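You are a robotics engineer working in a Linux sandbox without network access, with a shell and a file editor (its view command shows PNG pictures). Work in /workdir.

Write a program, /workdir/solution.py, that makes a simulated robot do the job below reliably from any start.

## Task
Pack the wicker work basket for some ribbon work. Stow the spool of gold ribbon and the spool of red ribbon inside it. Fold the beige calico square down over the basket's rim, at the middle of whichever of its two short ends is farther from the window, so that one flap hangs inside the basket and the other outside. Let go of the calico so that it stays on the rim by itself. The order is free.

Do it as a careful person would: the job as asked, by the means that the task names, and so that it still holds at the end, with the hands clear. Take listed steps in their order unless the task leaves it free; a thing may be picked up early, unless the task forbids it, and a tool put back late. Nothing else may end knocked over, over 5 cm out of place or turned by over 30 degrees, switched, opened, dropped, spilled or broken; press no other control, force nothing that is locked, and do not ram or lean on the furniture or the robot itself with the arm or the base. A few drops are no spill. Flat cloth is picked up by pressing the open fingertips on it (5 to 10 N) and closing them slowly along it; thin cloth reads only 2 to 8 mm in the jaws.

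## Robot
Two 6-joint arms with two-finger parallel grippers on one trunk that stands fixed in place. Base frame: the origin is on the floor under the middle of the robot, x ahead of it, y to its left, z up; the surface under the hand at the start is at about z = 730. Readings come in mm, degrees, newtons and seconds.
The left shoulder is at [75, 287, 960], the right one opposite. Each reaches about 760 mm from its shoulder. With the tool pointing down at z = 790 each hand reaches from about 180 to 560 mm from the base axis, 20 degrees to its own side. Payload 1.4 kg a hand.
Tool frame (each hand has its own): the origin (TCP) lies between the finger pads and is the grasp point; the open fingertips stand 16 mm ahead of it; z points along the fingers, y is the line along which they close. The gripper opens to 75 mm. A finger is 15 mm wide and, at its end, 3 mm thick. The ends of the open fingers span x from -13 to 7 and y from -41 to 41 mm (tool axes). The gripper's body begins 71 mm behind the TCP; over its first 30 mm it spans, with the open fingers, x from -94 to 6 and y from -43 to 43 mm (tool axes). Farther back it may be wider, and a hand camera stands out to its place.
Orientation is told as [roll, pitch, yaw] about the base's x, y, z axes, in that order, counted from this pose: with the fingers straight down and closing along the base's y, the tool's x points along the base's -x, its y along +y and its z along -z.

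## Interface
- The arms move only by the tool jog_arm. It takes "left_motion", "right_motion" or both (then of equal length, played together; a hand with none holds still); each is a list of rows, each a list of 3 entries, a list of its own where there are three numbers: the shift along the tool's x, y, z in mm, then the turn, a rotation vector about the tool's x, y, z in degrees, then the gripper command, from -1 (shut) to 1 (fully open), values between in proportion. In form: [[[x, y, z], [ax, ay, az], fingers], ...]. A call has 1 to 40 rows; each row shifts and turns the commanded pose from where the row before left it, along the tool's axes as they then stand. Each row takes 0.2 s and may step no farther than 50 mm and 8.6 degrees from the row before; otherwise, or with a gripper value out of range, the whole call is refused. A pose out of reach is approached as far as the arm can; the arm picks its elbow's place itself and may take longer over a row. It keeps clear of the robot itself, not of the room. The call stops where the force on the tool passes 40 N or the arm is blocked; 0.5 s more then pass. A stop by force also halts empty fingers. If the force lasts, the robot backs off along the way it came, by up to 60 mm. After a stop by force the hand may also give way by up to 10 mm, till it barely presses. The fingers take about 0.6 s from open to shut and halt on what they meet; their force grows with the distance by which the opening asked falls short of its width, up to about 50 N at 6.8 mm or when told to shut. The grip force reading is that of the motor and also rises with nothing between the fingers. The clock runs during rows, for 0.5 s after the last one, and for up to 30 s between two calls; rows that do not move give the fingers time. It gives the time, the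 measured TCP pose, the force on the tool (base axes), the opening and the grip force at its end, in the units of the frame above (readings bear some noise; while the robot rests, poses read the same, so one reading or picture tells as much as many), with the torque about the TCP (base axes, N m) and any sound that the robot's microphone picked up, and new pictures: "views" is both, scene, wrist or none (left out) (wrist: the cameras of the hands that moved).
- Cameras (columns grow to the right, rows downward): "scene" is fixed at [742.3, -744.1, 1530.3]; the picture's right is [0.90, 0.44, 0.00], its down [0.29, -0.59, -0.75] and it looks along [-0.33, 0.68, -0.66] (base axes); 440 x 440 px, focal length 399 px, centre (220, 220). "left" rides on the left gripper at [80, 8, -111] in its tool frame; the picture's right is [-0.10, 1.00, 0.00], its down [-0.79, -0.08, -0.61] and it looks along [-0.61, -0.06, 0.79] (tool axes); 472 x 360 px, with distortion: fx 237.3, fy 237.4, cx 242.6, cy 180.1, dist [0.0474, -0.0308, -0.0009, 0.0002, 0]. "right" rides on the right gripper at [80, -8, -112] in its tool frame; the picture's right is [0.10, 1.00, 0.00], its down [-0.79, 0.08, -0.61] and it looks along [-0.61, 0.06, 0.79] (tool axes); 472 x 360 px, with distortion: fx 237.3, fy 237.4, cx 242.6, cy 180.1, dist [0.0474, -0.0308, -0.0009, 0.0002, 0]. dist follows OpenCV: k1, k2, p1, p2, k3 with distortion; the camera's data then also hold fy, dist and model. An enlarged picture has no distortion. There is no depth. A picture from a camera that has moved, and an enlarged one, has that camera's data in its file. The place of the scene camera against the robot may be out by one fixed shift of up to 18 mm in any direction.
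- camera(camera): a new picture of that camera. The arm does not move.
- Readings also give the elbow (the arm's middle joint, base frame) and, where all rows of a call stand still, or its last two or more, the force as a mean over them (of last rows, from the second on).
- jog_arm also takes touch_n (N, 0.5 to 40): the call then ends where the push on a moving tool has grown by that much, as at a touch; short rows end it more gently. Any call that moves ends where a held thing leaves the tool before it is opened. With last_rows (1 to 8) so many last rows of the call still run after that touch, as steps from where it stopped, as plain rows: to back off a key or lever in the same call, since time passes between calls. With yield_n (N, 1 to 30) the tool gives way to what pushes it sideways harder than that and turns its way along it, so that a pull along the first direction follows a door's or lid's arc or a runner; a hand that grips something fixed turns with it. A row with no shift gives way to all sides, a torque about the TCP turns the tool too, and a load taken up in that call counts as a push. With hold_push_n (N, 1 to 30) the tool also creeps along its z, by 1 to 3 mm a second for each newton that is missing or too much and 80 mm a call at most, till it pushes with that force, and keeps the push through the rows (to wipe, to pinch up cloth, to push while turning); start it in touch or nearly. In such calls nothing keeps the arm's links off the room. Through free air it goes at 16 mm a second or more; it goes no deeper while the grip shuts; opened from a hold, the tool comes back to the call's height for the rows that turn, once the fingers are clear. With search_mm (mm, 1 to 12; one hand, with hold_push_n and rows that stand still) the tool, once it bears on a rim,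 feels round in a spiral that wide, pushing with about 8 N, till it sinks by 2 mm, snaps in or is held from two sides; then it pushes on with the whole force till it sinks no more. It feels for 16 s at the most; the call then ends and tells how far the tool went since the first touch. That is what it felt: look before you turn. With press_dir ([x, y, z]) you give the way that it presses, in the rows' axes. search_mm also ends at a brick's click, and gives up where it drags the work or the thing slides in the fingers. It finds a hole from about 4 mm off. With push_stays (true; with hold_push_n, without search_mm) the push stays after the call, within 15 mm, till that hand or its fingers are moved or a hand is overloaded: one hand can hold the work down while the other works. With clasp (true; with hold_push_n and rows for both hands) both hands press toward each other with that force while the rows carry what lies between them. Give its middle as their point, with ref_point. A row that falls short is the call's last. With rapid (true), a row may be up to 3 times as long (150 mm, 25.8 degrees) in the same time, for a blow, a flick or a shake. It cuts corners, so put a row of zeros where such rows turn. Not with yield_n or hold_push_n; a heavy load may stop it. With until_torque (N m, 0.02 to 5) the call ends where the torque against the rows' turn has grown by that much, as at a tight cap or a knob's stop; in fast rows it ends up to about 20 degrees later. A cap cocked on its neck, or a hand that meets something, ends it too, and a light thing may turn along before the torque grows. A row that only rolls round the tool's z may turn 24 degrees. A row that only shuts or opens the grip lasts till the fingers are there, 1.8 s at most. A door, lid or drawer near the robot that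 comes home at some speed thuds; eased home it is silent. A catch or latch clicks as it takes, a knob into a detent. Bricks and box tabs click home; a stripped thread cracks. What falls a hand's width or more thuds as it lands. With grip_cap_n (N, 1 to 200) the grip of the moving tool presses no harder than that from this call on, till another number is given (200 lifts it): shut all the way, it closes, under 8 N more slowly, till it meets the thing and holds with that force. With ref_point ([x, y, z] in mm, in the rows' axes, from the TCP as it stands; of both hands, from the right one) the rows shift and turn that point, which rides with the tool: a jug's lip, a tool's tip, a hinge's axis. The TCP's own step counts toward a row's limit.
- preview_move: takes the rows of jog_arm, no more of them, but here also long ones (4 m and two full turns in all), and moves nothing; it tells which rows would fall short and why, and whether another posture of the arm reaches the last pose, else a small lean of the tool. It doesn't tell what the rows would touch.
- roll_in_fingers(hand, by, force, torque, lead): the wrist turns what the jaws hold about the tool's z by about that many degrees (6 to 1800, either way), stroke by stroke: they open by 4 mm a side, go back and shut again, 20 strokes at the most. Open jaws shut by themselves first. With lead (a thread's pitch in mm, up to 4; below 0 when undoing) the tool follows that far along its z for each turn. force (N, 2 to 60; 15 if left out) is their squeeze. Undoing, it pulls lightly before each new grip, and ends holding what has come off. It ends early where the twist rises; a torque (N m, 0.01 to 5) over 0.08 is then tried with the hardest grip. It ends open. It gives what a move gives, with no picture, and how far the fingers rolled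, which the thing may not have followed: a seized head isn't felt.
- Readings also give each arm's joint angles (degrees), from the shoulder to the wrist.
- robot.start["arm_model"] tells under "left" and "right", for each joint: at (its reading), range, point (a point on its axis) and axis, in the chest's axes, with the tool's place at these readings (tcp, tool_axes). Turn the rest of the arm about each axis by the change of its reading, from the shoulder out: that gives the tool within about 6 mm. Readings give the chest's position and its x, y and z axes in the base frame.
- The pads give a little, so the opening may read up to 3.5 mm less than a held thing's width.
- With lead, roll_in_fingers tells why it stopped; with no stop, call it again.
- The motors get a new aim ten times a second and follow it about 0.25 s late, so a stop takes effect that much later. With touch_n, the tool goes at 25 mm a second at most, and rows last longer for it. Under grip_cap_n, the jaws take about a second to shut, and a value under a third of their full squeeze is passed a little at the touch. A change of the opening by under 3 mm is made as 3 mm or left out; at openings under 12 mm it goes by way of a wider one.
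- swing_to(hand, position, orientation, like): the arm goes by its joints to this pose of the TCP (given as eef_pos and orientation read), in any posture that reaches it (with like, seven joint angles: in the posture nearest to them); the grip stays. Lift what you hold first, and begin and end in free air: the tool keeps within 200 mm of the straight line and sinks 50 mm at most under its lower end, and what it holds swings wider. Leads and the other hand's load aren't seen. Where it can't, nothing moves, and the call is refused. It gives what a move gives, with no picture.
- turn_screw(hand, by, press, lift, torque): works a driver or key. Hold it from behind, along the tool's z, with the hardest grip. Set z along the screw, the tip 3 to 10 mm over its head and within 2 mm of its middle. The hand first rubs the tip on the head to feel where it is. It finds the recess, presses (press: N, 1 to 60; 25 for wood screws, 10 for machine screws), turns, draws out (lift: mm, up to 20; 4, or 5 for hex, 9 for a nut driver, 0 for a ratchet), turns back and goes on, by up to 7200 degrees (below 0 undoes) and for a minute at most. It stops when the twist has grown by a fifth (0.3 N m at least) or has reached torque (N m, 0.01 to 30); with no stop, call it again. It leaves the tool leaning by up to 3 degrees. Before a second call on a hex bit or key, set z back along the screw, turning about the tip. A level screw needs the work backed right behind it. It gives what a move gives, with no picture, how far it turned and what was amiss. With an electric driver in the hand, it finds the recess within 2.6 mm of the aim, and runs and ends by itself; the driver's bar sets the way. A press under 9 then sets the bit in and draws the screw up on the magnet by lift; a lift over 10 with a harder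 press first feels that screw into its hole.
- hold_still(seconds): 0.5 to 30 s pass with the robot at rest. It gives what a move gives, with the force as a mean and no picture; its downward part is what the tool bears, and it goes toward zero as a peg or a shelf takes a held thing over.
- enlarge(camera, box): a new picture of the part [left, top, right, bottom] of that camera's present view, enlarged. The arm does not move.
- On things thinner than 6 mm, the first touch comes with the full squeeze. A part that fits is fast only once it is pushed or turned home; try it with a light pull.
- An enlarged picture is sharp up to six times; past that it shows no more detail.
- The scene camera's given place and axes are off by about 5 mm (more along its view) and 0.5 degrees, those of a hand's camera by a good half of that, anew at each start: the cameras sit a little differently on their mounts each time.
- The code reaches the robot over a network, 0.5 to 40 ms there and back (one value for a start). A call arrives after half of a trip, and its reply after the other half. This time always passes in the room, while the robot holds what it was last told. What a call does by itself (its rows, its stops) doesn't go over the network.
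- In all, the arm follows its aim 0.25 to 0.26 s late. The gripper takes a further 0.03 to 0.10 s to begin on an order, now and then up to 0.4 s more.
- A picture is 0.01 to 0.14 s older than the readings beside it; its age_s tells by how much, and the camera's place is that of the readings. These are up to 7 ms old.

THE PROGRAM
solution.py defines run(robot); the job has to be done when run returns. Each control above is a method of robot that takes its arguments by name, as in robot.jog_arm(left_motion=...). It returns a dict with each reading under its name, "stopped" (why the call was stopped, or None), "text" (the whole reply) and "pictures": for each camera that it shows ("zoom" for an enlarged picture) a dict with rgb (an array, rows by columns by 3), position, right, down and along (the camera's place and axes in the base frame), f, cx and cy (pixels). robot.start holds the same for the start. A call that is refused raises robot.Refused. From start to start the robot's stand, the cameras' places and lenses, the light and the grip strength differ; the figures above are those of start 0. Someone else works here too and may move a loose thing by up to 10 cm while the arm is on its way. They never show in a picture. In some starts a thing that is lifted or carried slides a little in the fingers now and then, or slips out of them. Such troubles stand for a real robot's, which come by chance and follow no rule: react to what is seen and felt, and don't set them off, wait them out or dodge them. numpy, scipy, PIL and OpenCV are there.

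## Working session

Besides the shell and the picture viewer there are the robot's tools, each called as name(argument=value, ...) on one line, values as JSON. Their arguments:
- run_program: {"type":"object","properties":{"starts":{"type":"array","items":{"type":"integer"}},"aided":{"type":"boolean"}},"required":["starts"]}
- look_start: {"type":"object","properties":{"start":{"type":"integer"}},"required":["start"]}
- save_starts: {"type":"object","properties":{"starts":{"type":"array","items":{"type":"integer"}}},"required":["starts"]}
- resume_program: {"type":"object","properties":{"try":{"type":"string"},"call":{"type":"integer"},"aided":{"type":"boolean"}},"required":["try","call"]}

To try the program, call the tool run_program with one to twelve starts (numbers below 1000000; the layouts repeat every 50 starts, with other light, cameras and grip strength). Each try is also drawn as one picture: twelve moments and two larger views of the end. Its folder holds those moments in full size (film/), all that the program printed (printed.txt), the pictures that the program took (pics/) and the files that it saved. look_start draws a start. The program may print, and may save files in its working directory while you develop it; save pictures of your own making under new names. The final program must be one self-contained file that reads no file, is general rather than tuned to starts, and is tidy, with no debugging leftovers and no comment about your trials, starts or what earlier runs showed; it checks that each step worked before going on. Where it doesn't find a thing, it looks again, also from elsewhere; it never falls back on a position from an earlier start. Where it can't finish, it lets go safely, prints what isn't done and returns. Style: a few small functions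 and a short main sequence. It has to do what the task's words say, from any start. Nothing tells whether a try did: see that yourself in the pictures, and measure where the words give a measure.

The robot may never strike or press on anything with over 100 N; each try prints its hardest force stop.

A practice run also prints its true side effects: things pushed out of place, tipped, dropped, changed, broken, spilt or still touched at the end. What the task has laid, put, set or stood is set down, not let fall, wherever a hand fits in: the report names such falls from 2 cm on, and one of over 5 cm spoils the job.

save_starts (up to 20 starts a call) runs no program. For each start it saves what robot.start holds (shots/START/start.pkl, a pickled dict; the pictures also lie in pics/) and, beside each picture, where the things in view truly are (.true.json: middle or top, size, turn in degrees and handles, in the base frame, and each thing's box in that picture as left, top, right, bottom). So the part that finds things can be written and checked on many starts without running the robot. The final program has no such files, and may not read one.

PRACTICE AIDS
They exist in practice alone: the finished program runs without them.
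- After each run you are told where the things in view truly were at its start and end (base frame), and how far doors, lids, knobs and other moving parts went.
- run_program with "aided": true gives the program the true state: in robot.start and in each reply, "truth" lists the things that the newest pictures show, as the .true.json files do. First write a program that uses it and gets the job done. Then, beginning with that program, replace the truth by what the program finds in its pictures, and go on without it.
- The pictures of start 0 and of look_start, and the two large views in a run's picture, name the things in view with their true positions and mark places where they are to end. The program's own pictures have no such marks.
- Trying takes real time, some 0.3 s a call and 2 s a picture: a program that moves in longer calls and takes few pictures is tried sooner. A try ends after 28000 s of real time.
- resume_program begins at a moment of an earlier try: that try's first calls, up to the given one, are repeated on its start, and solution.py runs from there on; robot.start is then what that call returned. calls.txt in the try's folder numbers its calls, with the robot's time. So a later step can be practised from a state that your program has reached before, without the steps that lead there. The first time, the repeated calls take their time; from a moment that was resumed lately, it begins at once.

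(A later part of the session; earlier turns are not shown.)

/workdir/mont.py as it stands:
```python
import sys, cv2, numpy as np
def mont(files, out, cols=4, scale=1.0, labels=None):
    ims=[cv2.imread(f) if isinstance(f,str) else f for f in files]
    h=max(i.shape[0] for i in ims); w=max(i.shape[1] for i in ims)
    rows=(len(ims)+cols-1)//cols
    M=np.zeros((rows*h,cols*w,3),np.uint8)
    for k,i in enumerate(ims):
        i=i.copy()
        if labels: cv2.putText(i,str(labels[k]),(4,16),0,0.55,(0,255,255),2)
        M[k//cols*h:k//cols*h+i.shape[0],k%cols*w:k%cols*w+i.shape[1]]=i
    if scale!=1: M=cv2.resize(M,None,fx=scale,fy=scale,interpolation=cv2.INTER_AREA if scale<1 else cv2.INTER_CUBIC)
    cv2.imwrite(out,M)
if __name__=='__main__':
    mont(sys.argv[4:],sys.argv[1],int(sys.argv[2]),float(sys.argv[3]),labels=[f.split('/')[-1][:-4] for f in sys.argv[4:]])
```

View /workdir/view/a.png

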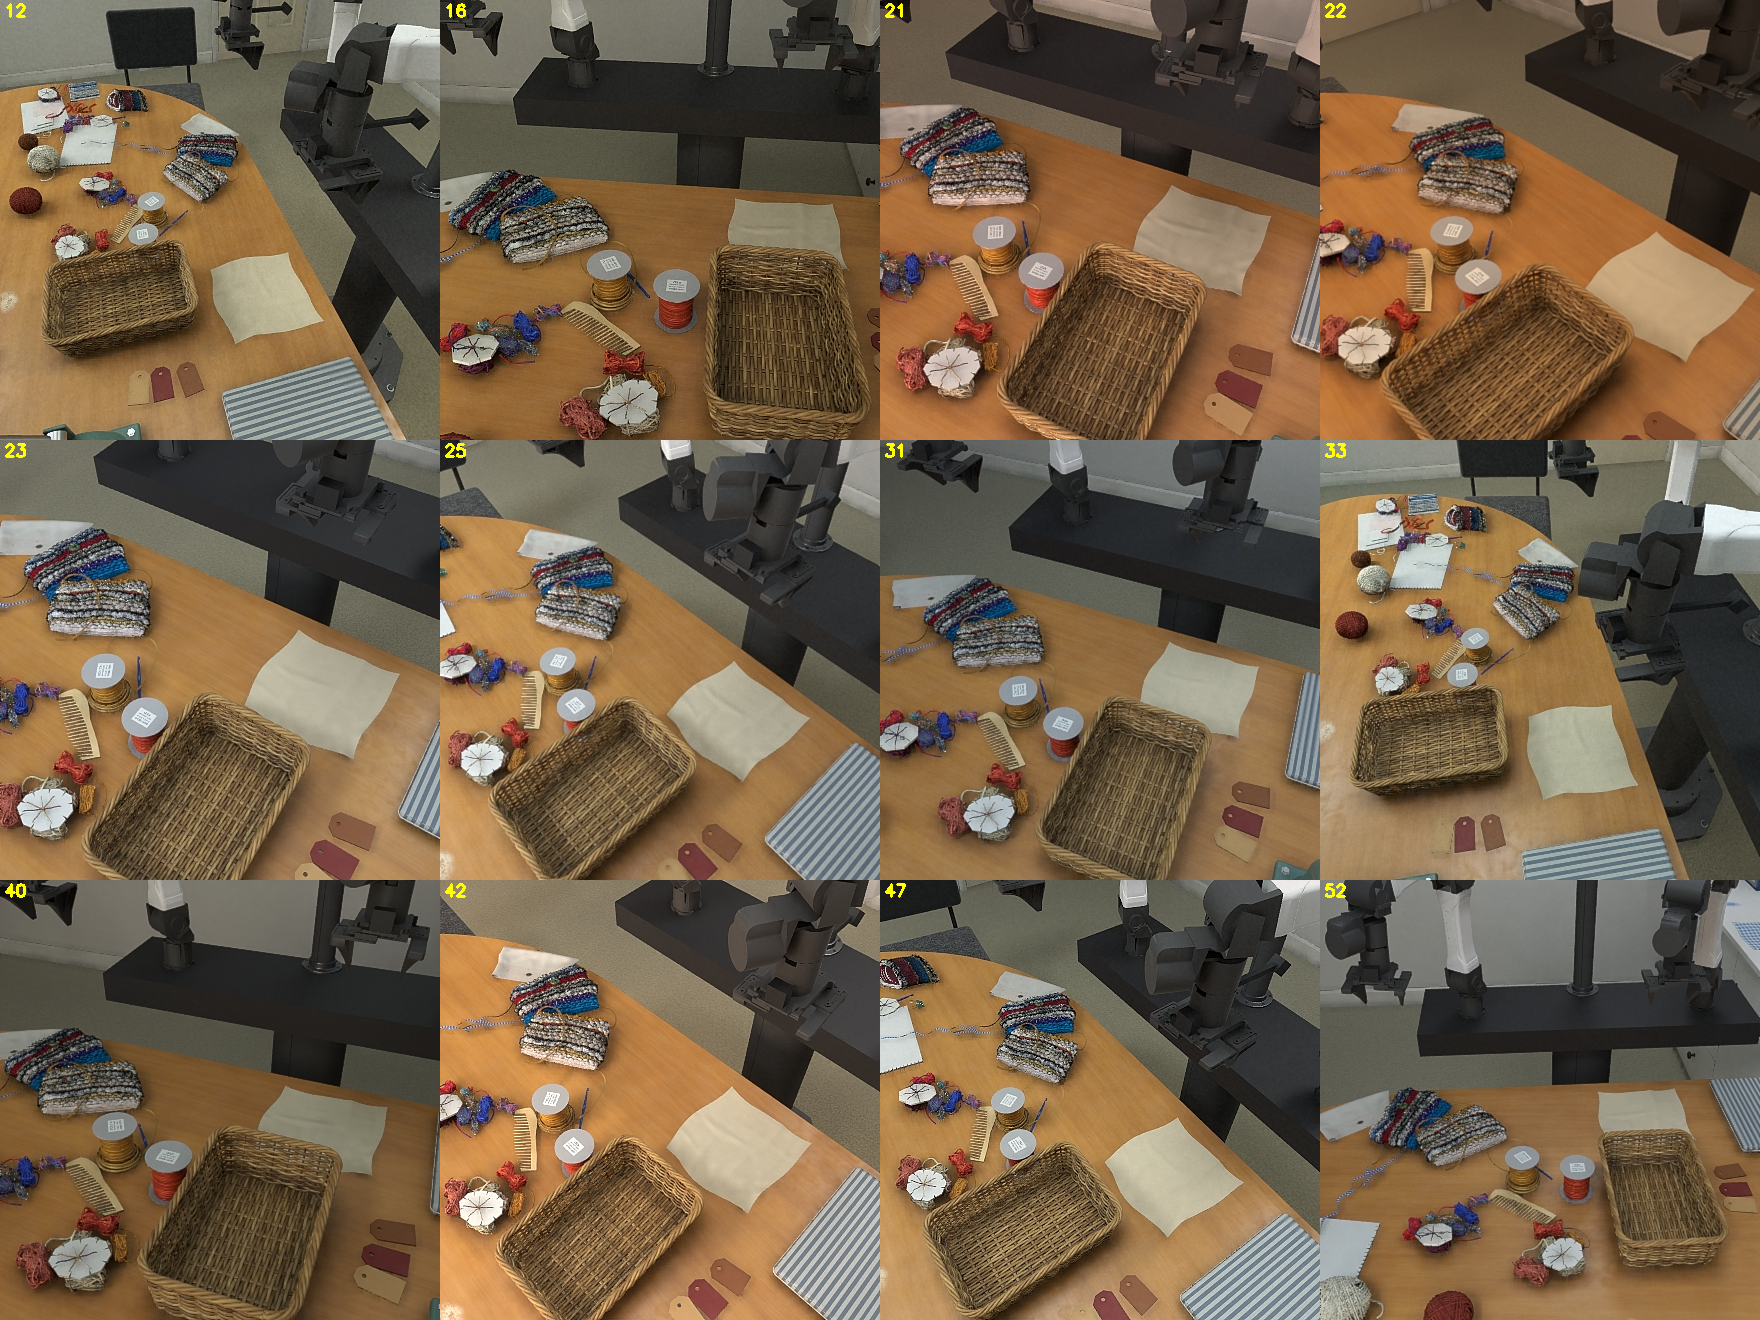

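View /workdir/view/b.png

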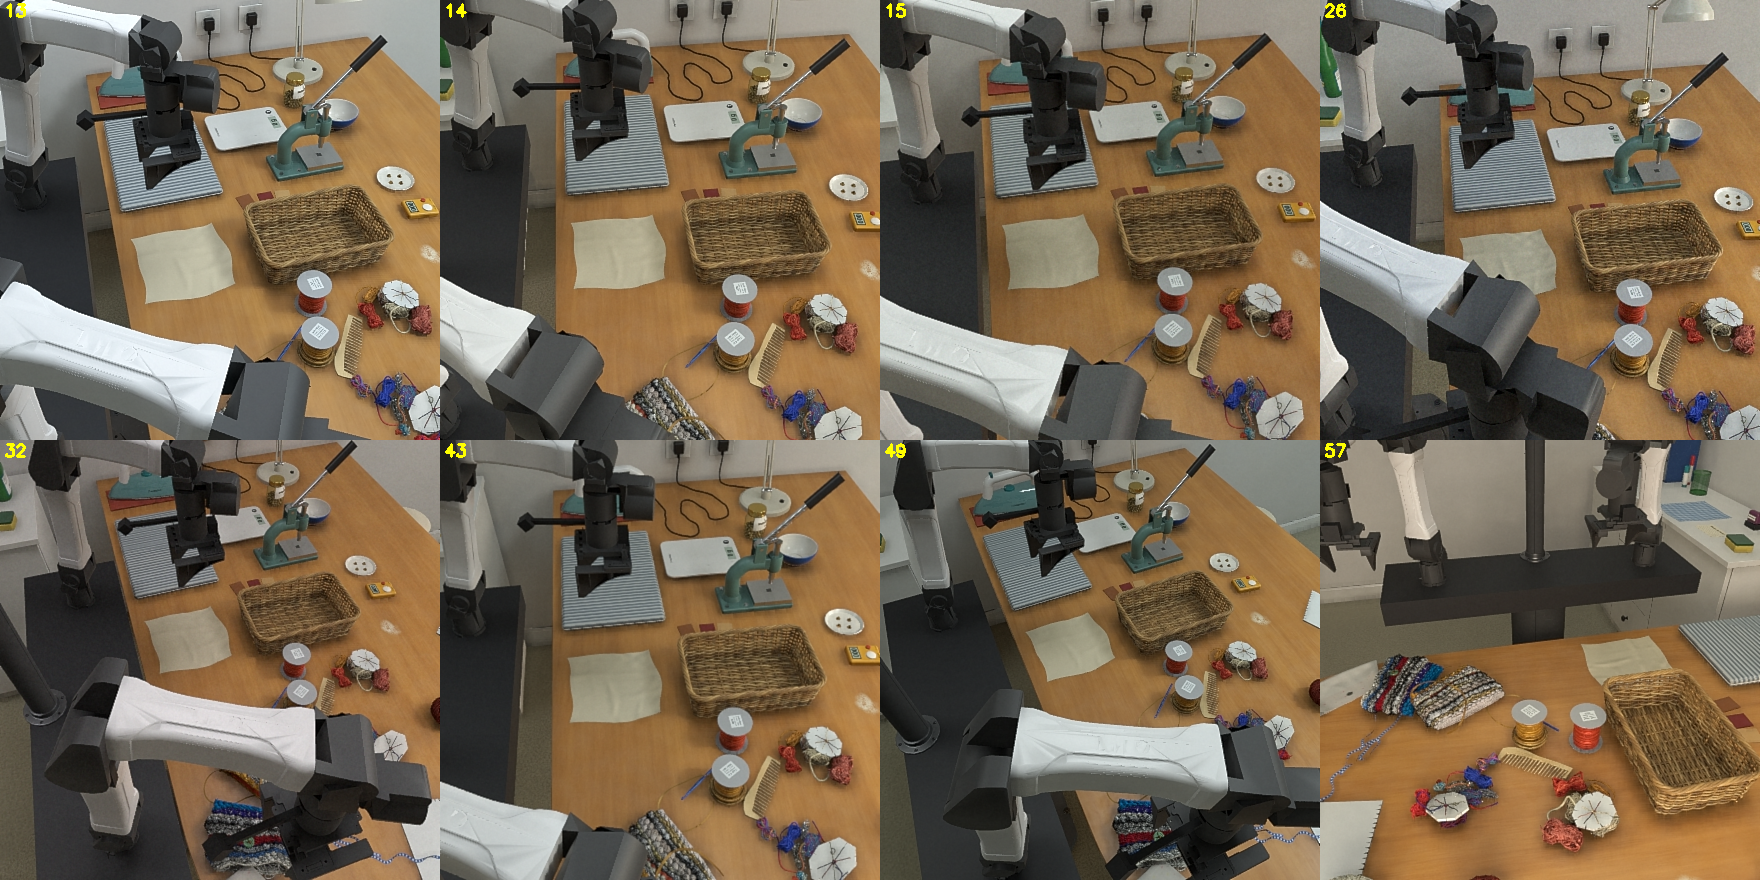

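View /workdir/view/c.png

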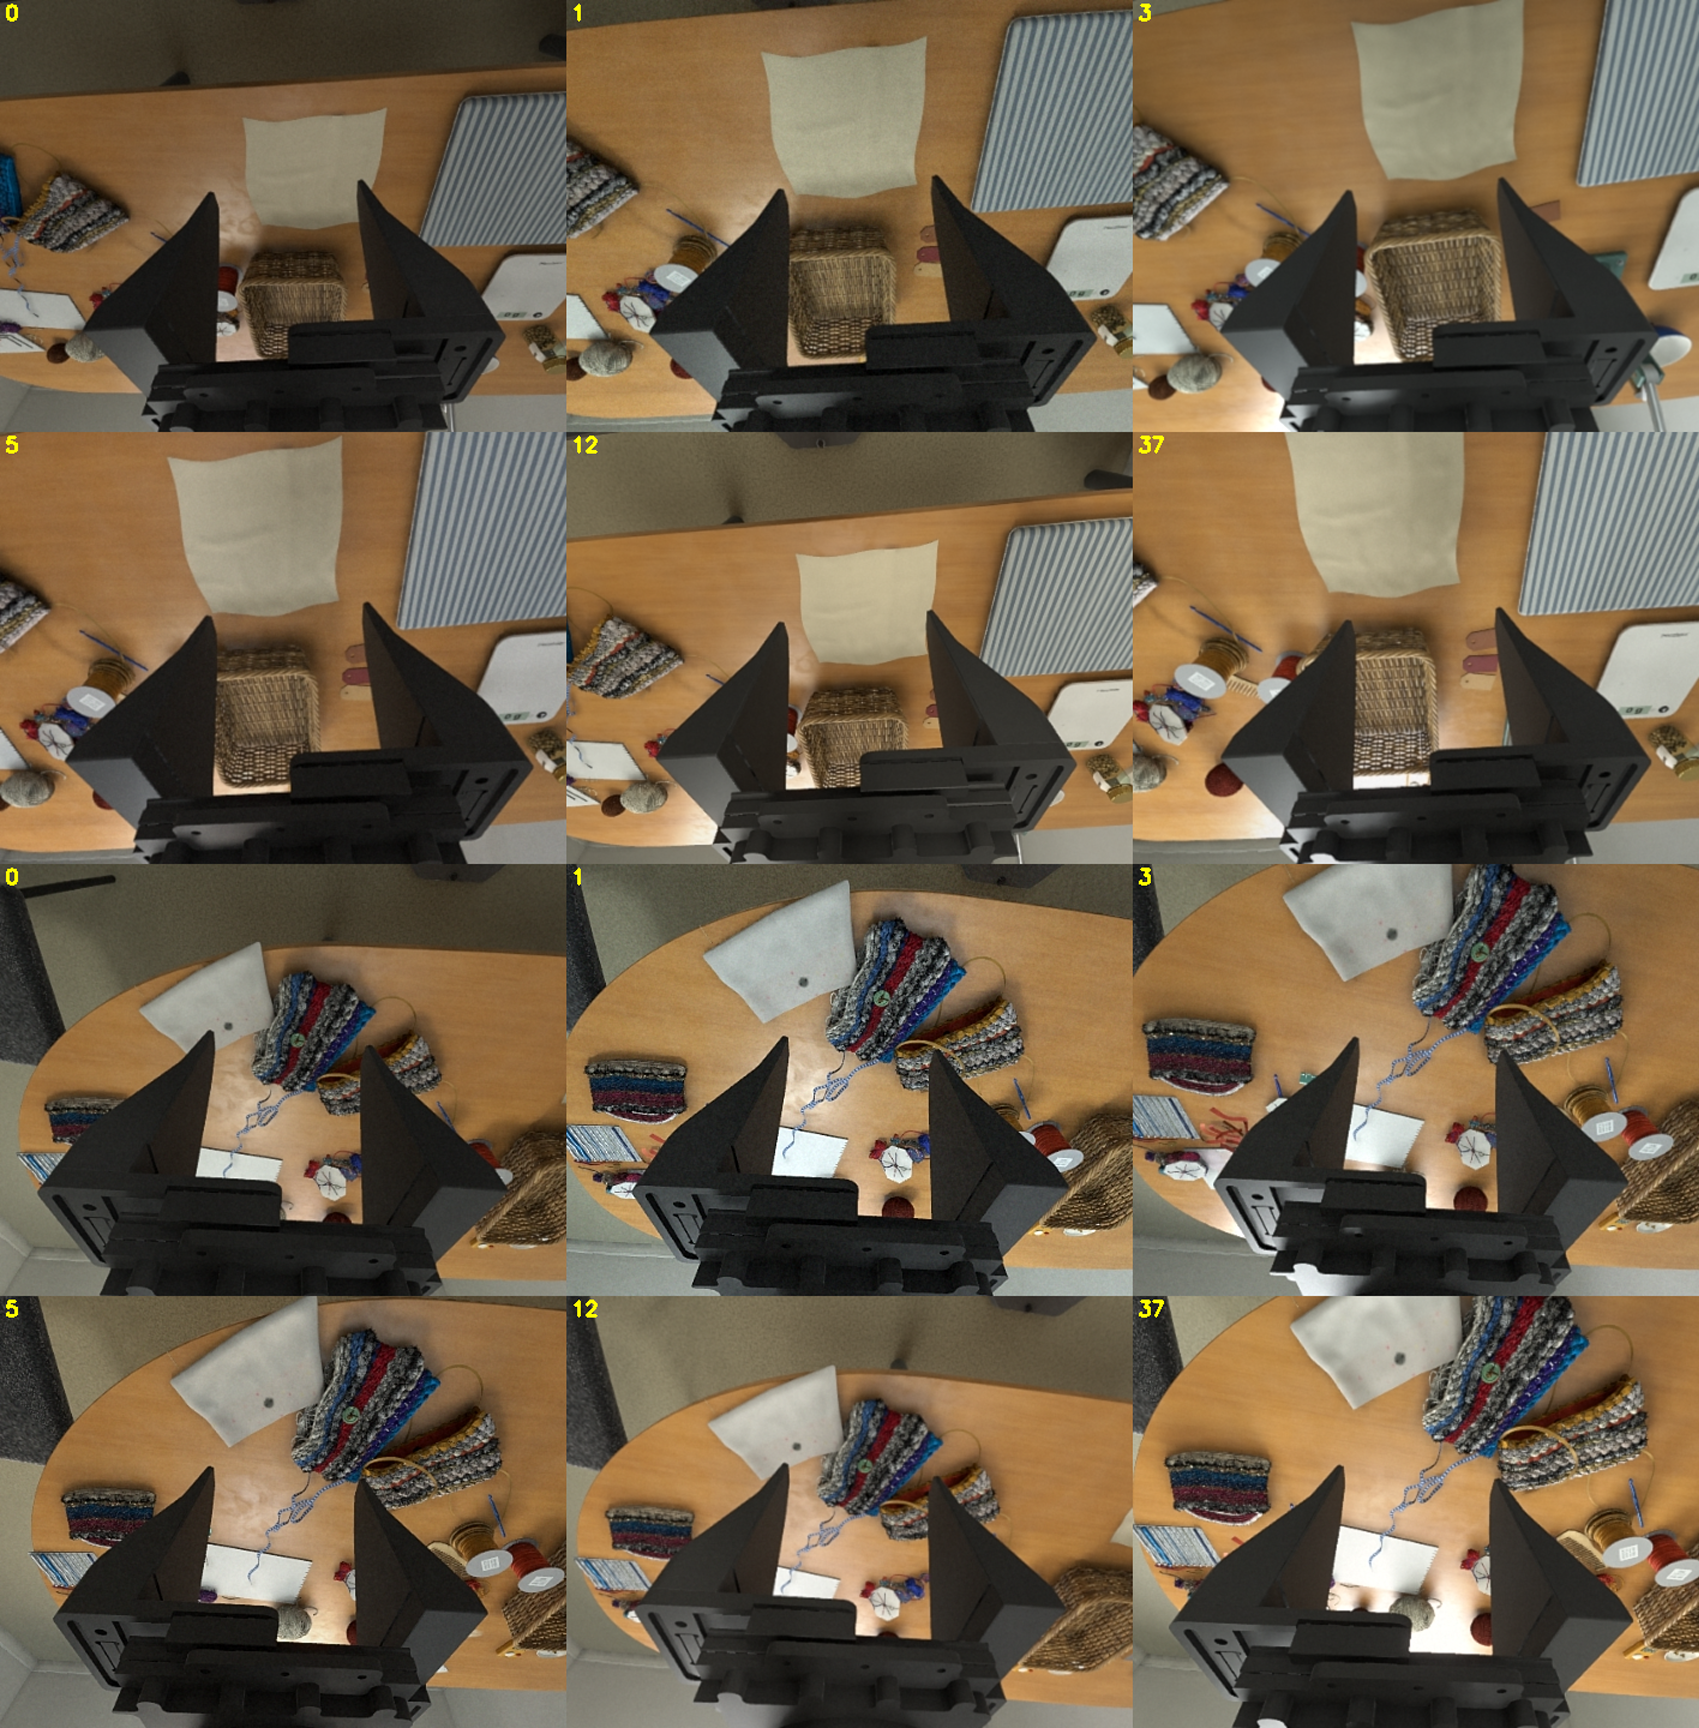

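```bash
cd /workdir; cat > kin.py <<'E'
import numpy as np, pickle
from scipy.spatial.transform import Rotation as Rot
from scipy.optimize import least_squares
R0=np.diag([-1.,1,-1])
def ori(r,p,y): return Rot.from_euler('xyz',[r,p,y],degrees=True).as_matrix()@R0
def fk(m,q,chest=np.array([0,0,960.]),links=False):
    R=np.eye(3);t=np.zeros(3);L=[]
    for i in range(7):
        a=np.array(m['axis'][i]);p=np.array(m['point'][i])
        L.append(R@p+t+chest)
        if np.linalg.norm(a)<.5: continue
        Ri=Rot.from_rotvec(a/np.linalg.norm(a)*np.radians(q[i]-m['at'][i])).as_matrix()
        t=t+R@(p-Ri@p);R=R@Ri
    o=R@np.array(m['tcp'])+t+chest,R@np.array(m['tool_axes']).T
    return (o,L) if links else o
def ik(m,p,R,q0=None):
    idx=[0,1,3,4,5,6];rg=np.array(m['range'])[idx]
    q0=np.array(m['at'] if q0 is None else q0)
    def f(x):
        q=np.zeros(7);q[idx]=x
        a,b=fk(m,q)
        return np.r_[a-p,200*Rot.from_matrix(R@b.T).as_rotvec()]
    r=least_squares(f,np.clip(q0[idx],rg[:,0]+.1,rg[:,1]-.1),bounds=(rg[:,0],rg[:,1]))
    q=np.zeros(7);q[idx]=r.x
    return q,np.linalg.norm(r.fun)
if __name__=='__main__':
    s=pickle.load(open('shots/0/start.pkl','rb'));m=s['arm_model']['left']
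    for z in (750,800,850,900):
      for tilt in (0,15,30,40,45,50,55,60,70):
        last=None
        for r in range(400,800,10):
            q,e=ik(m,np.array([60+r,300,z]),ori(0,-tilt,0),last[1] if last else None)
            if e<.5: last=(r,q)
            elif last: break
        print(z,tilt,last[0],last[1].round())
E
python3 kin.py
```

```text
750 0 490 [ 0. 83.  0. 22. 76. 90. -0.]
750 15 550 [ 0. 79.  0. 29. 57. 90. -0.]
750 30 610 [ 0. 78.  0. 34. 38. 90. -0.]
750 40 650 [ 0. 81.  0. 33. 27. 90. -0.]
750 45 670 [ 0. 83.  0. 30. 22. 90. -0.]
750 50 690 [ 0. 88.  0. 23. 19. 90. -0.]
750 55 700 [ 0. 85.  0. 32.  8. 90. -0.]
750 60 720 [ 0. 96.  0. 14. 10. 90. -0.]
750 70 740 [  0. 100.   0.  14.  -3.  90.  -0.]
800 0 480 [ 0. 73.  0. 31. 76. 90. -0.]
800 15 540 [ 0. 70.  0. 35. 60. 90. -0.]
800 30 610 [ 0. 76.  0. 27. 47. 90. -0.]
800 40 650 [ 0. 77.  0. 29. 35. 90. -0.]
800 45 670 [ 0. 79.  0. 27. 29. 90. -0.]
800 50 690 [ 0. 83.  0. 22. 25. 90. -0.]
800 55 700 [ 0. 79.  0. 34. 13. 90. -0.]
800 60 720 [ 0. 85.  0. 25. 10. 90. -0.]
800 70 740 [ 0. 86.  0. 31. -7. 90. -0.]
850 0 470 [ 0. 67.  0. 30. 83. 90. -0.]
850 15 530 [ 0. 65.  0. 34. 66. 90. -0.]
850 30 600 [ 0. 70.  0. 28. 53. 90. -0.]
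850 40 640 [ 0. 69.  0. 32. 38. 90. -0.]
850 45 660 [ 0. 71.  0. 32. 32. 90. -0.]
850 50 680 [ 0. 73.  0. 31. 26. 90. -0.]
850 55 700 [ 0. 76.  0. 28. 21. 90. -0.]
850 60 720 [ 0. 84.  0. 15. 21. 90. -0.]
850 70 740 [ 0. 79.  0. 32. -2. 90. -0.]
900 0 450 [ 0. 59.  0. 35. 86. 90. -0.]
900 15 520 [ 0. 64.  0. 24. 77. 90. -0.]
900 30 590 [ 0. 71.  0. 14. 65. 90. -0.]
900 40 630 [ 0. 66.  0. 28. 46. 90. -0.]
900 45 650 [ 0. 66.  0. 30. 39. 90. -0.]
900 50 670 [ 0. 67.  0. 31. 32. 90. -0.]
900 55 690 [ 0. 69.  0. 30. 26. 90. -0.]
900 60 710 [ 0. 73.  0. 26. 21. 90. -0.]
900 70 740 [ 0. 77.  0. 26.  7. 90. -0.]
```

```bash
cd /workdir; cat > solution.py <<'E'
import numpy as np
from scipy.spatial.transform import Rotation as Rot
R0=np.diag([-1.,1,-1])
def ori(r,p,y): return Rot.from_euler('xyz',[r,p,y],degrees=True).as_matrix()@R0
def pose(s,h): return np.array(s[h+'_eef_pos']),ori(*s[h+'_orientation'])
def rows(p0,Ra,p1,Rb,g,step=40,turn=7):
    w=Rot.from_matrix(Ra.T@Rb).as_rotvec(degrees=True)
    n=max(1,int(np.ceil(max(np.linalg.norm(p1-p0)/step,np.linalg.norm(w)/turn))))
    out=[];R=Ra
    for i in range(n):
        out.append([(R.T@(p1-p0)/n).tolist(),(w/n).tolist(),g]);R=R@Rot.from_rotvec(w/n,degrees=True).as_matrix()
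    return out
def run(robot):
    s=robot.start
    print(s.keys()); print(s.get('truth'))
    def show(s,h): print(h,s['time'],s[h+'_eef_pos'],s[h+'_orientation'],s[h+'_wrist_force'],s[h+'_joint angles'],s['stopped'])
    h='left'
    cmd=pose(s,h)
    for p,o in [((450,250,1100),(0,-45,0)),((500,250,1200),(0,-70,0)),((450,150,1000),(0,0,0)),((450,150,900),(0,0,0))]:
        tgt=np.array(p,float),ori(*o)
        s=robot.jog_arm(left_motion=rows(*cmd,*tgt,1),views='both');cmd=tgt
        print('target',p,o);show(s,h)
        s=robot.jog_arm(left_motion=[[[0,0,0],[0,0,0],1]]*2);show(s,h)
        s=robot.jog_arm(left_motion=[[[0,0,0],[0,0,0],1]]*2);show(s,h)
    print(s['text'])
    robot.enlarge(camera='scene',box=[200,50,360,210])
    for k in range(6):
        s=robot.jog_arm(left_motion=[[[0,2,0],[0,0,0],1]]);show(s,h)
    for k in range(6):
        s=robot.jog_arm(left_motion=[[[0,-2,0],[0,0,0],1]]);show(s,h)
    for k in range(6):
        s=robot.jog_arm(left_motion=[[[0,0,2],[0,0,0],1]]);show(s,h)
    for k in range(6):
        s=robot.jog_arm(left_motion=[[[0,0,-2],[0,0,0],1]]);show(s,h)
    z=robot.enlarge(camera='left',box=[120,40,360,280])
    print({k:(v if k!='rgb' else v.shape) for k,v in z['pictures']['zoom'].items()}); print(z.keys(), z['text'])
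    z=robot.enlarge(camera='left',box=[0,0,472,360])
    print({k:(v if k!='rgb' else v.shape) for k,v in z['pictures']['zoom'].items()})
    z=robot.enlarge(camera='scene',box=[0,0,440,440])
    print({k:(v if k!='rgb' else v.shape) for k,v in z['pictures']['zoom'].items()})
    print(robot.preview_move(left_motion=[[[-400,0,0],[0,0,0],1]]))
E
```

```text
(no output)
```

run_program(starts=[0], aided=true)

```text
start 0: the program ran to its end; ended at 32 s after 41 calls; force stops 0; side effects: none; picture: runs/005_start0/film.png
truly, at the start (base frame, mm): ribbon spool middle [606.0, -193.0, 765.0], turned 32.0 degrees; work basket middle [705.0, 60.0, 775.0], turned 0.0 degrees; ribbon spool middle [640.0, -85.0, 765.0], turned -90.0 degrees; calico square middle [410.0, 101.0, 731.0], its own corners [[304.0, 201.0, 731.0], [306.0, 7.0, 732.0], [503.0, 8.0, 733.0], [501.0, 201.0, 732.0]], 100% lying open; woven pouch middle [393.0, -447.0, 747.0]; dotted lining middle [365.0, -578.0, 733.0], its own corners [[267.0, -512.0, 733.0], [368.0, -690.0, 734.0], [453.0, -621.0, 736.0], [373.0, -489.0, 746.0]], 100% lying open; gold strap end middle [370.0, -338.0, 732.0]; gold strap middle [484.0, -352.0, 760.0]; woven pouch middle [465.0, -326.0, 748.0]; flowered ribbon end middle [551.0, -518.0, 734.0]
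truly, at the end (base frame, mm): ribbon spool middle [606.0, -193.0, 765.0], turned 32.0 degrees; work basket middle [705.0, 60.0, 775.0], turned 0.0 degrees; ribbon spool middle [640.0, -85.0, 765.0], turned -90.0 degrees; calico square middle [410.0, 101.0, 731.0], its own corners [[304.0, 201.0, 731.0], [306.0, 7.0, 732.0], [503.0, 8.0, 733.0], [501.0, 201.0, 732.0]], 100% lying open; leather tag middle [605.0, 244.0, 731.0], turned -82.0 degrees; leather tag middle [657.0, 240.0, 731.0], turned -91.0 degrees; woven pouch middle [393.0, -447.0, 747.0]; leather tag middle [699.0, 236.0, 731.0], turned -100.0 degrees; dotted lining middle [365.0, -578.0, 733.0], its own corners [[267.0, -512.0, 733.0], [368.0, -690.0, 734.0], [453.0, -621.0, 736.0], [373.0, -489.0, 746.0]], 100% lying open; gold strap end middle [370.0, -338.0, 732.0]; gold strap middle [484.0, -352.0, 760.0]; woven pouch middle [465.0, -326.0, 748.0]; pressing board middle [425.0, 490.0, 741.0], turned -90.0 degrees; crochet hook middle [560.0, -166.0, 732.0], turned -90.0 degrees; flowered ribbon end middle [551.0, -518.0, 734.0]; eyelet press ram middle [840.0, 350.0, 851.0], slid to -0.0 (shut 0.0, open 22.0)
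truly, parts that move: eyelet press ram slides from 0 (shut) to 22 (open) mm: -0 at the start, -0 to -0 on the way, -0 at the end
e': [69.0, 69.0, 70.0], 'yaw': -90.0, 'tilt': 0, 'foot_top_z': [730.0, 800.0]}, {'name': 'calico square', 'centre': [410.0, 101.0, 731.0], 'corners': [[503.0, 8.0, 733.0], [501.0, 201.0, 732.0], [304.0, 201.0, 731.0], [306.0, 7.0, 732.0]], 'top_z': 734.0, 'own_corners': [[304.0, 201.0, 731.0], [306.0, 7.0, 732.0], [503.0, 8.0, 733.0], [501.0, 201.0, 732.0]], 'lies_open': 1.0}, {'name': 'leather tag', 'centre': [605.0, 244.0, 731.0], 'size': [62.0, 38.0, 3.0], 'yaw': -82.0, 'tilt': 0, 'foot_top_z': [730.0, 733.0]}, {'name': 'leather tag', 'centre': [657.0, 240.0, 731.0], 'size': [62.0, 38.0, 3.0], 'yaw': -91.0, 'tilt': 0, 'foot_top_z': [730.0, 733.0]}, {'name': 'woven pouch', 'centre': [393.0, -447.0, 747.0], 'corners': [[497.0, -425.0, 738.0], [349.0, -354.0, 739.0], [310.0, -481.0, 748.0], [450.0, -526.0, 748.0]], 'top_z': 771.0}, {'name': 'leather tag', 'centre': [699.0, 236.0, 731.0], 'size': [62.0, 38.0, 3.0], 'yaw': -100.0, 'tilt': 0, 'foot_top_z': [730.0, 733.0]}, {'name': 'dotted lining', 'centre': [365.0, -578.0, 733.0], 'corners': [[453.0, -621.0, 736.0], [373.0, -489.0, 746.0], [267.0, -512.0, 733.0], [368.0, -690.0, 734.0]], 'top_z': 747.0, 'own_corners': [[267.0, -512.0, 733.0], [368.0, -690.0, 734.0], [453.0, -621.0, 736.0], [373.0, -489.0, 746.0]], 'lies_open': 1.0}, {'name': 'gold strap end', 'centre': [370.0, -338.0, 732.0], 'corners': [[443.0, -372.0, 731.0], [369.0, -289.0, 733.0], [330.0, -328.0, 731.0], [379.0, -368.0, 731.0]], 'top_z': 749.0}, {'name': 'gold strap', 'centre': [484.0, -352.0, 760.0], 'corners': [[562.0, -355.0, 733.0], [512.0, -311.0, 756.0], [437.0, -381.0, 774.0], [455.0, -422.0, 762.0]], 'top_z': 775.0},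 {'name': 'woven pouch', 'centre': [465.0, -326.0, 748.0], 'corners': [[550.0, -372.0, 739.0], [474.0, -224.0, 740.0], [380.0, -294.0, 749.0], [466.0, -420.0, 753.0]], 'top_z': 773.0}, {'name': 'pressing board', 'centre': [425.0, 490.0, 741.0], 'size': [400.0, 260.0, 22.0], 'yaw': -90.0, 'tilt': 0, 'foot_top_z': [730.0, 752.0]}, {'name': 'crochet hook', 'centre': [560.0, -166.0, 732.0], 'size': [75.0, 92.0, 5.0], 'yaw': -90.0, 'tilt': 0, 'foot_top_z': [730.0, 735.0]}, {'name': 'flowered ribbon end', 'centre': [551.0, -518.0, 734.0], 'corners': [[624.0, -553.0, 731.0], [475.0, -499.0, 748.0], [475.0, -499.0, 748.0], [624.0, -553.0, 731.0]], 'top_z': 748.0}, {'name': 'eyelet press ram', 'centre': [840.0, 350.0, 851.0], 'moves': 'slides', 'axis': [0.0, 0.0, -1.0], 'now': -0.0, 'shut_open': [0.0, 22.0]}], 'pictures': {}}
```

```bash
cd /workdir/runs/005_start0; ls . pics film; cut -c1-400 printed.txt | tail -n +3; cat calls.txt | head -20 | cut -c1-200
```

```text
.:
calls.txt
film
film.png
pics
printed.txt
solution.py

film:
00_0s.png
01_2s.png
02_2s.png
03_5s.png
04_10s.png
05_13s.png
06_13s.png
07_18s.png
08_23s.png
09_29s.png
10_29s.png
11_32s.png

pics:
000_left.json
000_left.png
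000_right.json
000_right.png
000_scene.json
000_scene.png
001_left.json
001_left.png
001_scene.json
001_scene.png
004_left.json
004_left.png
004_scene.json
004_scene.png
007_left.json
007_left.png
007_scene.json
007_scene.png
010_left.json
010_left.png
010_scene.json
010_scene.png
013_zoom.json
013_zoom.png
041_zoom.json
041_zoom.png
042_zoom.json
042_zoom.png
043_zoom.json
043_zoom.png
target (450, 250, 1100) (0, -45, 0)
left 2.0 [448.9, 249.6, 1098.7] [0.3, -44.5, 0.2] [-0.6, -0.7, -0.4] [9.7, -0.7, 0.0, 86.6, 50.1, 97.2, 7.1] None
left 2.9 [448.9, 249.6, 1098.8] [0.3, -44.5, 0.2] [1.1, -1.1, 0.3] [9.6, -0.7, 0.0, 86.6, 50.1, 97.2, 7.0] None
left 3.8 [448.9, 249.6, 1098.8] [0.3, -44.5, 0.2] [1.3, -0.7, 1.1] [9.6, -0.8, 0.0, 86.6, 50.1, 97.2, 7.0] None
target (500, 250, 1200) (0, -70, 0)
left 5.4 [501.5, 249.4, 1192.6] [-0.5, -68.7, 0.3] [3.9, -2.2, 4.3] [9.4, -3.2, 0.0, 84.3, 30.5, 98.4, 3.5] None
left 6.3 [501.8, 249.4, 1192.8] [-0.5, -68.7, 0.3] [0.7, -0.7, -1.0] [9.4, -3.2, 0.0, 84.3, 30.5, 98.5, 3.5] None
left 7.2 [501.7, 249.5, 1192.9] [-0.5, -68.8, 0.3] [1.2, -0.7, -0.2] [9.4, -3.2, 0.0, 84.3, 30.5, 98.5, 3.5] None
target (450, 150, 1000) (0, 0, 0)
left 9.8 [460.1, 175.0, 1046.0] [0.2, -15.9, 0.0] [4.0, -0.3, 4.5] [17.5, 35.0, 0.0, 42.1, 87.8, 94.9, 16.9] None
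left 10.7 [460.1, 175.0, 1045.8] [0.2, -15.8, 0.0] [-0.5, 0.8, 1.5] [17.5, 35.0, 0.0, 42.1, 87.8, 94.9, 16.9] None
left 11.7 [460.1, 175.0, 1045.7] [0.2, -15.8, 0.0] [0.8, 0.4, 1.6] [17.5, 35.0, 0.0, 42.1, 87.8, 94.9, 16.9] None
target (450, 150, 900) (0, 0, 0)
left 12.8 [486.1, 171.8, 951.9] [0.0, -16.1, 0.3] [1.0, -1.5, 2.4] [16.9, 34.7, 0.0, 64.9, 65.0, 94.7, 16.6] None
left 13.7 [486.0, 171.8, 952.0] [0.0, -16.1, 0.3] [1.1, -0.4, 2.0] [16.9, 34.7, 0.0, 64.9, 65.0, 94.7, 16.6] None
left 14.7 [485.9, 171.8, 951.9] [0.0, -16.1, 0.3] [0.8, -0.3, 2.2] [16.9, 34.7, 0.0, 64.9, 65.0, 94.7, 16.6] None
time: 14.7
left_eef_pos: [485.9, 171.8, 951.9]
left_orientation: [0.0, -16.1, 0.3]
left_wrist_force: [0.8, -0.3, 2.2]
left_mean force: [-0.08, -0.61, 1.49]
left_ft_torque: [0.01, 0.0, 0.1]
left_gripper_width: 75.0
left_gripper_force: 0.0
left_joint angles: [16.9, 34.7, 0.0, 64.9, 65.0, 94.7, 16.6]
left_elbow: [223.0, 249.9, 1177.0]
right_eef_pos: [260.4, -469.3, 1009.9]
right_orientation: [-0.8, 0.0, -0.2]
right_wrist_force: [-0.4, 0.3, -0.1]
right_mean force: [0.42, 0.34, 0.07]
right_ft_torque: [-0.01, 0.0, -0.02]
right_gripper_width: 75.0
right_gripper_force: 0.1
right_joint angles: [-34.3, 5.4, 0.0, 92.1, 82.1, 90.7, -34.1]
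right_elbow: [97.1, -325.0, 1222.9]
left joints allow a turn about the tool's z of: [140.0, -100.0]
chest position: [0.1, -0.2, 959.9]
chest axes: [[1.0, 0.0, 0.0], [0.0, 1.0, 0.0], [0.0, 0.0, 1.0]]
left 15.4 [486.4, 172.9, 951.8] [0.1, -16.0, 0.3] [0.0, -0.3, 2.0] [16.8, 34.7, 0.0, 64.9, 65.0, 94.7, 16.5] None
left 16.1 [486.8, 174.3, 952.1] [0.1, -16.0, 0.3] [0.1, -0.8, 2.3] [16.6, 34.7, 0.0, 64.9, 65.0, 94.7, 16.3] None
left 16.9 [486.4, 177.2, 950.2] [0.2, -15.8, 0.3] [-1.5, 0.0, 1.3] [16.2, 34.7, 0.0, 65.3, 64.9, 94.6, 15.9] None
left 17.6 [485.5, 179.4, 947.4] [0.3, -15.4, 0.2] [-3.9, 0.4, -0.2] [16.0, 34.7, 0.0, 66.0, 64.6, 94.5, 15.7] None
left 18.3 [486.2, 181.5, 947.0] [0.3, -15.4, 0.2] [2.3, -1.3, 1.2] [15.7, 34.7, 0.0, 66.1, 64.6, 94.4, 15.4] None
left 19.1 [486.6, 183.3, 947.1] [0.3, -15.4, 0.3] [1.1, -0.8, 0.7] [15.4, 34.7, 0.0, 66.0, 64.6, 94.4, 15.2] None
left 19.8 [486.4, 182.8, 947.1] [0.3, -15.3, 0.2] [-0.3, -0.5, 0.2] [15.5, 34.7, 0.0, 66.0, 64.6, 94.4, 15.2] None
left 20.5 [486.0, 181.9, 946.8] [0.3, -15.4, 0.1] [0.8, 0.2, 1.4] [15.7, 34.7, 0.0, 66.0, 64.6, 94.4, 15.2] None
left 21.3 [486.0, 180.5, 947.2] [0.3, -15.4, 0.0] [-0.3, 0.9, 0.3] [15.8, 34.7, 0.0, 66.0, 64.6, 94.4, 15.3] None
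left 22.0 [485.2, 177.8, 946.9] [0.2, -15.4, -0.1] [-2.2, -0.1, 0.7] [16.2, 34.7, 0.0, 66.0, 64.6, 94.4, 15.5] None
left 22.7 [485.0, 175.9, 946.2] [0.2, -15.3, -0.1] [-3.3, 1.8, -0.4] [16.4, 34.8, 0.0, 65.9, 64.6, 94.4, 15.8] None
left 23.4 [485.2, 173.6, 946.2] [0.1, -15.3, -0.1] [-4.5, 2.2, -3.4] [16.6, 35.0, 0.0, 65.6, 64.6, 94.4, 16.0] None
left 24.2 [485.2, 173.6, 946.0] [0.1, -15.3, -0.1] [-2.6, 1.9, -0.4] [16.6, 35.0, 0.0, 65.7, 64.6, 94.4, 16.0] None
left 24.9 [485.3, 173.7, 943.4] [0.2, -15.0, -0.1] [-3.8, 1.5, -0.9] [16.6, 35.5, 0.0, 65.6, 64.6, 94.4, 16.0] None
left 25.6 [486.5, 173.2, 943.3] [0.1, -15.3, -0.1] [-1.3, -0.1, 0.1] [16.7, 35.4, 0.0, 65.7, 64.3, 94.4, 16.0] None
left 26.4 [488.0, 172.9, 942.5] [0.1, -15.5, -0.1] [-2.0, 0.6, 1.1] [16.6, 35.6, 0.0, 65.7, 64.0, 94.4, 16.0] None
left 27.1 [489.0, 172.6, 941.2] [0.0, -15.7, -0.1] [-0.6, 0.9, 1.0] [16.7, 35.7, 0.0, 65.7, 63.6, 94.4, 16.0] None
left 27.8 [489.4, 172.1, 940.3] [0.0, -15.8, -0.1] [-0.1, -0.2, 1.4] [16.7, 35.7, 0.0, 66.0, 63.2, 94.4, 16.0] None
left 28.6 [489.2, 172.1, 939.9] [0.0, -15.8, -0.1] [1.7, -1.0, 2.0] [16.7, 35.6, 0.0, 66.1, 63.1, 94.4, 16.0] None
left 29.3 [489.0, 172.3, 939.9] [0.0, -15.7, -0.1] [-2.3, 1.4, -0.7] [16.7, 35.7, 0.0, 66.1, 63.2, 94.4, 16.0] None
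left 30.0 [487.9, 172.9, 940.0] [0.1, -15.3, -0.1] [-2.9, 2.1, -1.8] [16.7, 35.7, 0.0, 66.0, 63.6, 94.4, 16.0] None
left 30.8 [487.0, 173.0, 939.8] [0.2, -15.2, -0.1] [-4.3, 1.8, -1.6] [16.7, 35.7, 0.0, 66.0, 63.8, 94.4, 16.0] None
left 31.5 [486.3, 172.6, 941.4] [0.2, -15.1, -0.1] [-3.9, 1.8, -1.7] [16.7, 35.7, 0.0, 65.6, 64.3, 94.4, 16.1] None
left 32.2 [486.3, 173.0, 942.9] [0.2, -15.0, -0.1] [-3.3, 2.5, -2.4] [16.7, 35.8, 0.0, 65.2, 64.7, 94.4, 16.1] None
{'position': array([ 380.5,  180.2, 1030. ]), 'right': array([0.0927, 0.9953, 0.0287]), 'down': array([ 0.6009, -0.0788,  0.7954]), 'along': array([ 0.794 , -0.0565, -0.6053]), 'f': 357.2, 'cx': 239.7, 'cy': 207.8, 'age_s': 0.032, 'rgb': (357, 472, 3)}
dict_keys(['stopped', 'text', '1.51 times; it has an f, cx and cy of its own', 'truth', 'pictures']) 1.51 times; it has an f, cx and cy of its own
{'position': array([ 380.5,  180.2, 1030. ]), 'right': array([0.0927, 0.9953, 0.0287]), 'down': array([ 0.6009, -0.0788,  0.7954]), 'along': array([ 0.794 , -0.0565, -0.6053]), 'f': 234.2, 'cx': 242.8, 'cy': 177.9, 'age_s': 0.052, 'rgb': (357, 472, 3)}
{'position': array([ 742.3, -744.1, 1530.3]), 'right': array([0.899 , 0.4379, 0.    ]), 'down': array([ 0.2891, -0.5935, -0.7511]), 'along': array([-0.3289,  0.6753, -0.6602]), 'f': 399.1, 'cx': 220.0, 'cy': 220.0, 'age_s': 0.024, 'rgb': (440, 440, 3)}
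{'stopped': None, 'text': 'left hand would fall short: row 1 (row 1: joint 4 at its end (1 is at the shoulder); short by 346.0 mm and 0.0 degrees; no clear posture reaches the last pose from here)', 'left hand would fall short': 'row 1 (row 1: joint 4 at its end (1 is at the shoulder); short by 346.0 mm and 0.0 degrees; no clear posture reaches the last pose from here)', 'truth': [{'name': 'ribbon
1 2.0 s jog_arm
2 2.9 s jog_arm
3 3.8 s jog_arm
4 5.4 s jog_arm
5 6.3 s jog_arm
6 7.2 s jog_arm
7 9.8 s jog_arm
8 10.7 s jog_arm
9 11.7 s jog_arm
10 12.8 s jog_arm
11 13.7 s jog_arm
12 14.7 s jog_arm
13 14.7 s enlarge
14 15.4 s jog_arm
15 16.1 s jog_arm
16 16.9 s jog_arm
17 17.6 s jog_arm
18 18.3 s jog_arm
19 19.1 s jog_arm
20 19.8 s jog_arm
```

View /workdir/runs/005_start0/film.png

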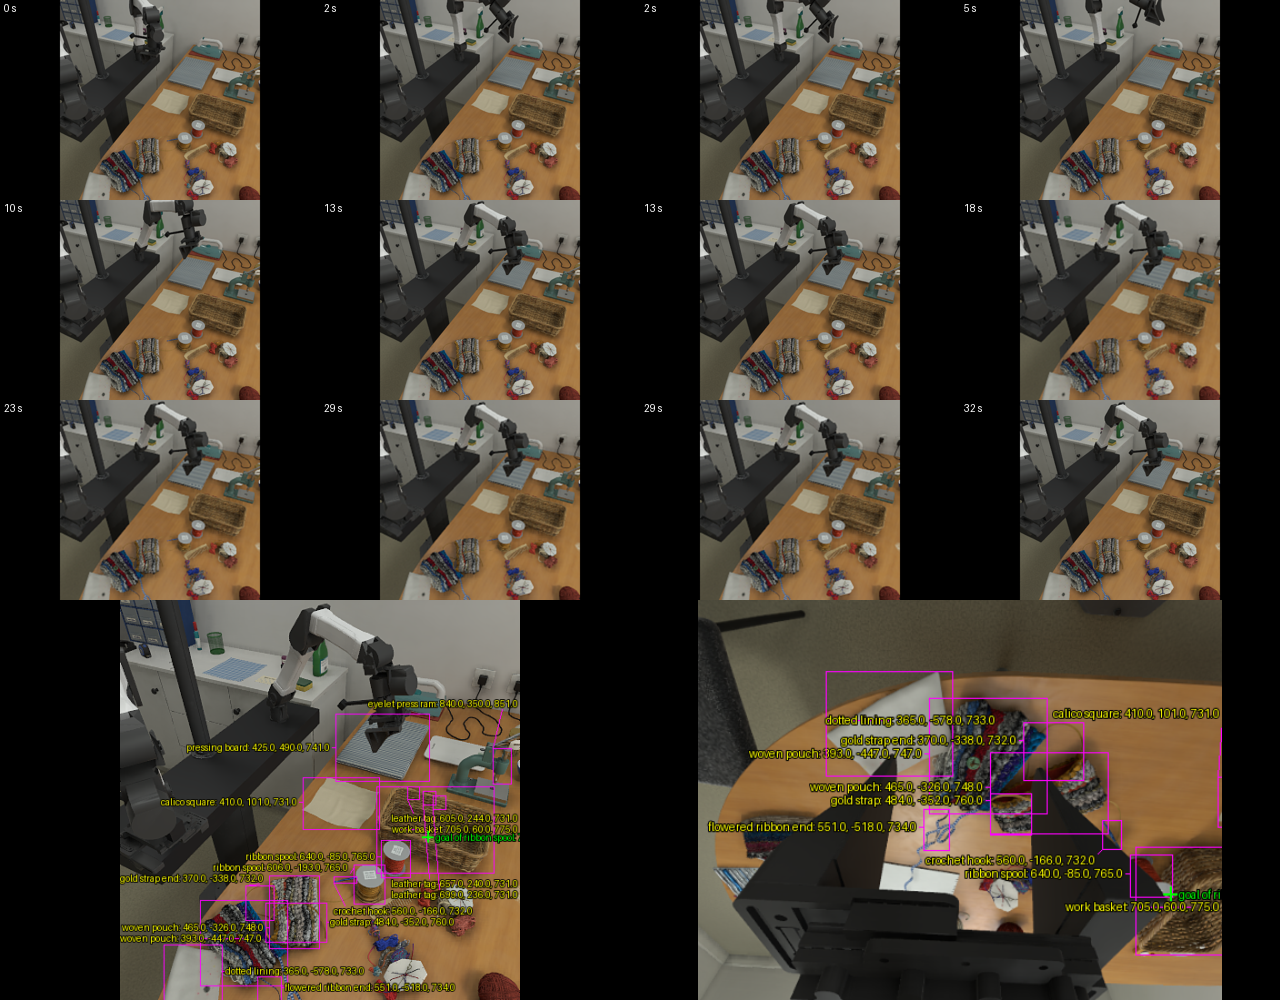

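```bash
cd /workdir; R=runs/005_start0/pics; python3 mont.py view/a.png 3 1.3 $R/001_left.png $R/004_left.png $R/010_left.png $R/013_zoom.png $R/041_zoom.png $R/042_zoom.png
```

```text
(no output)
```

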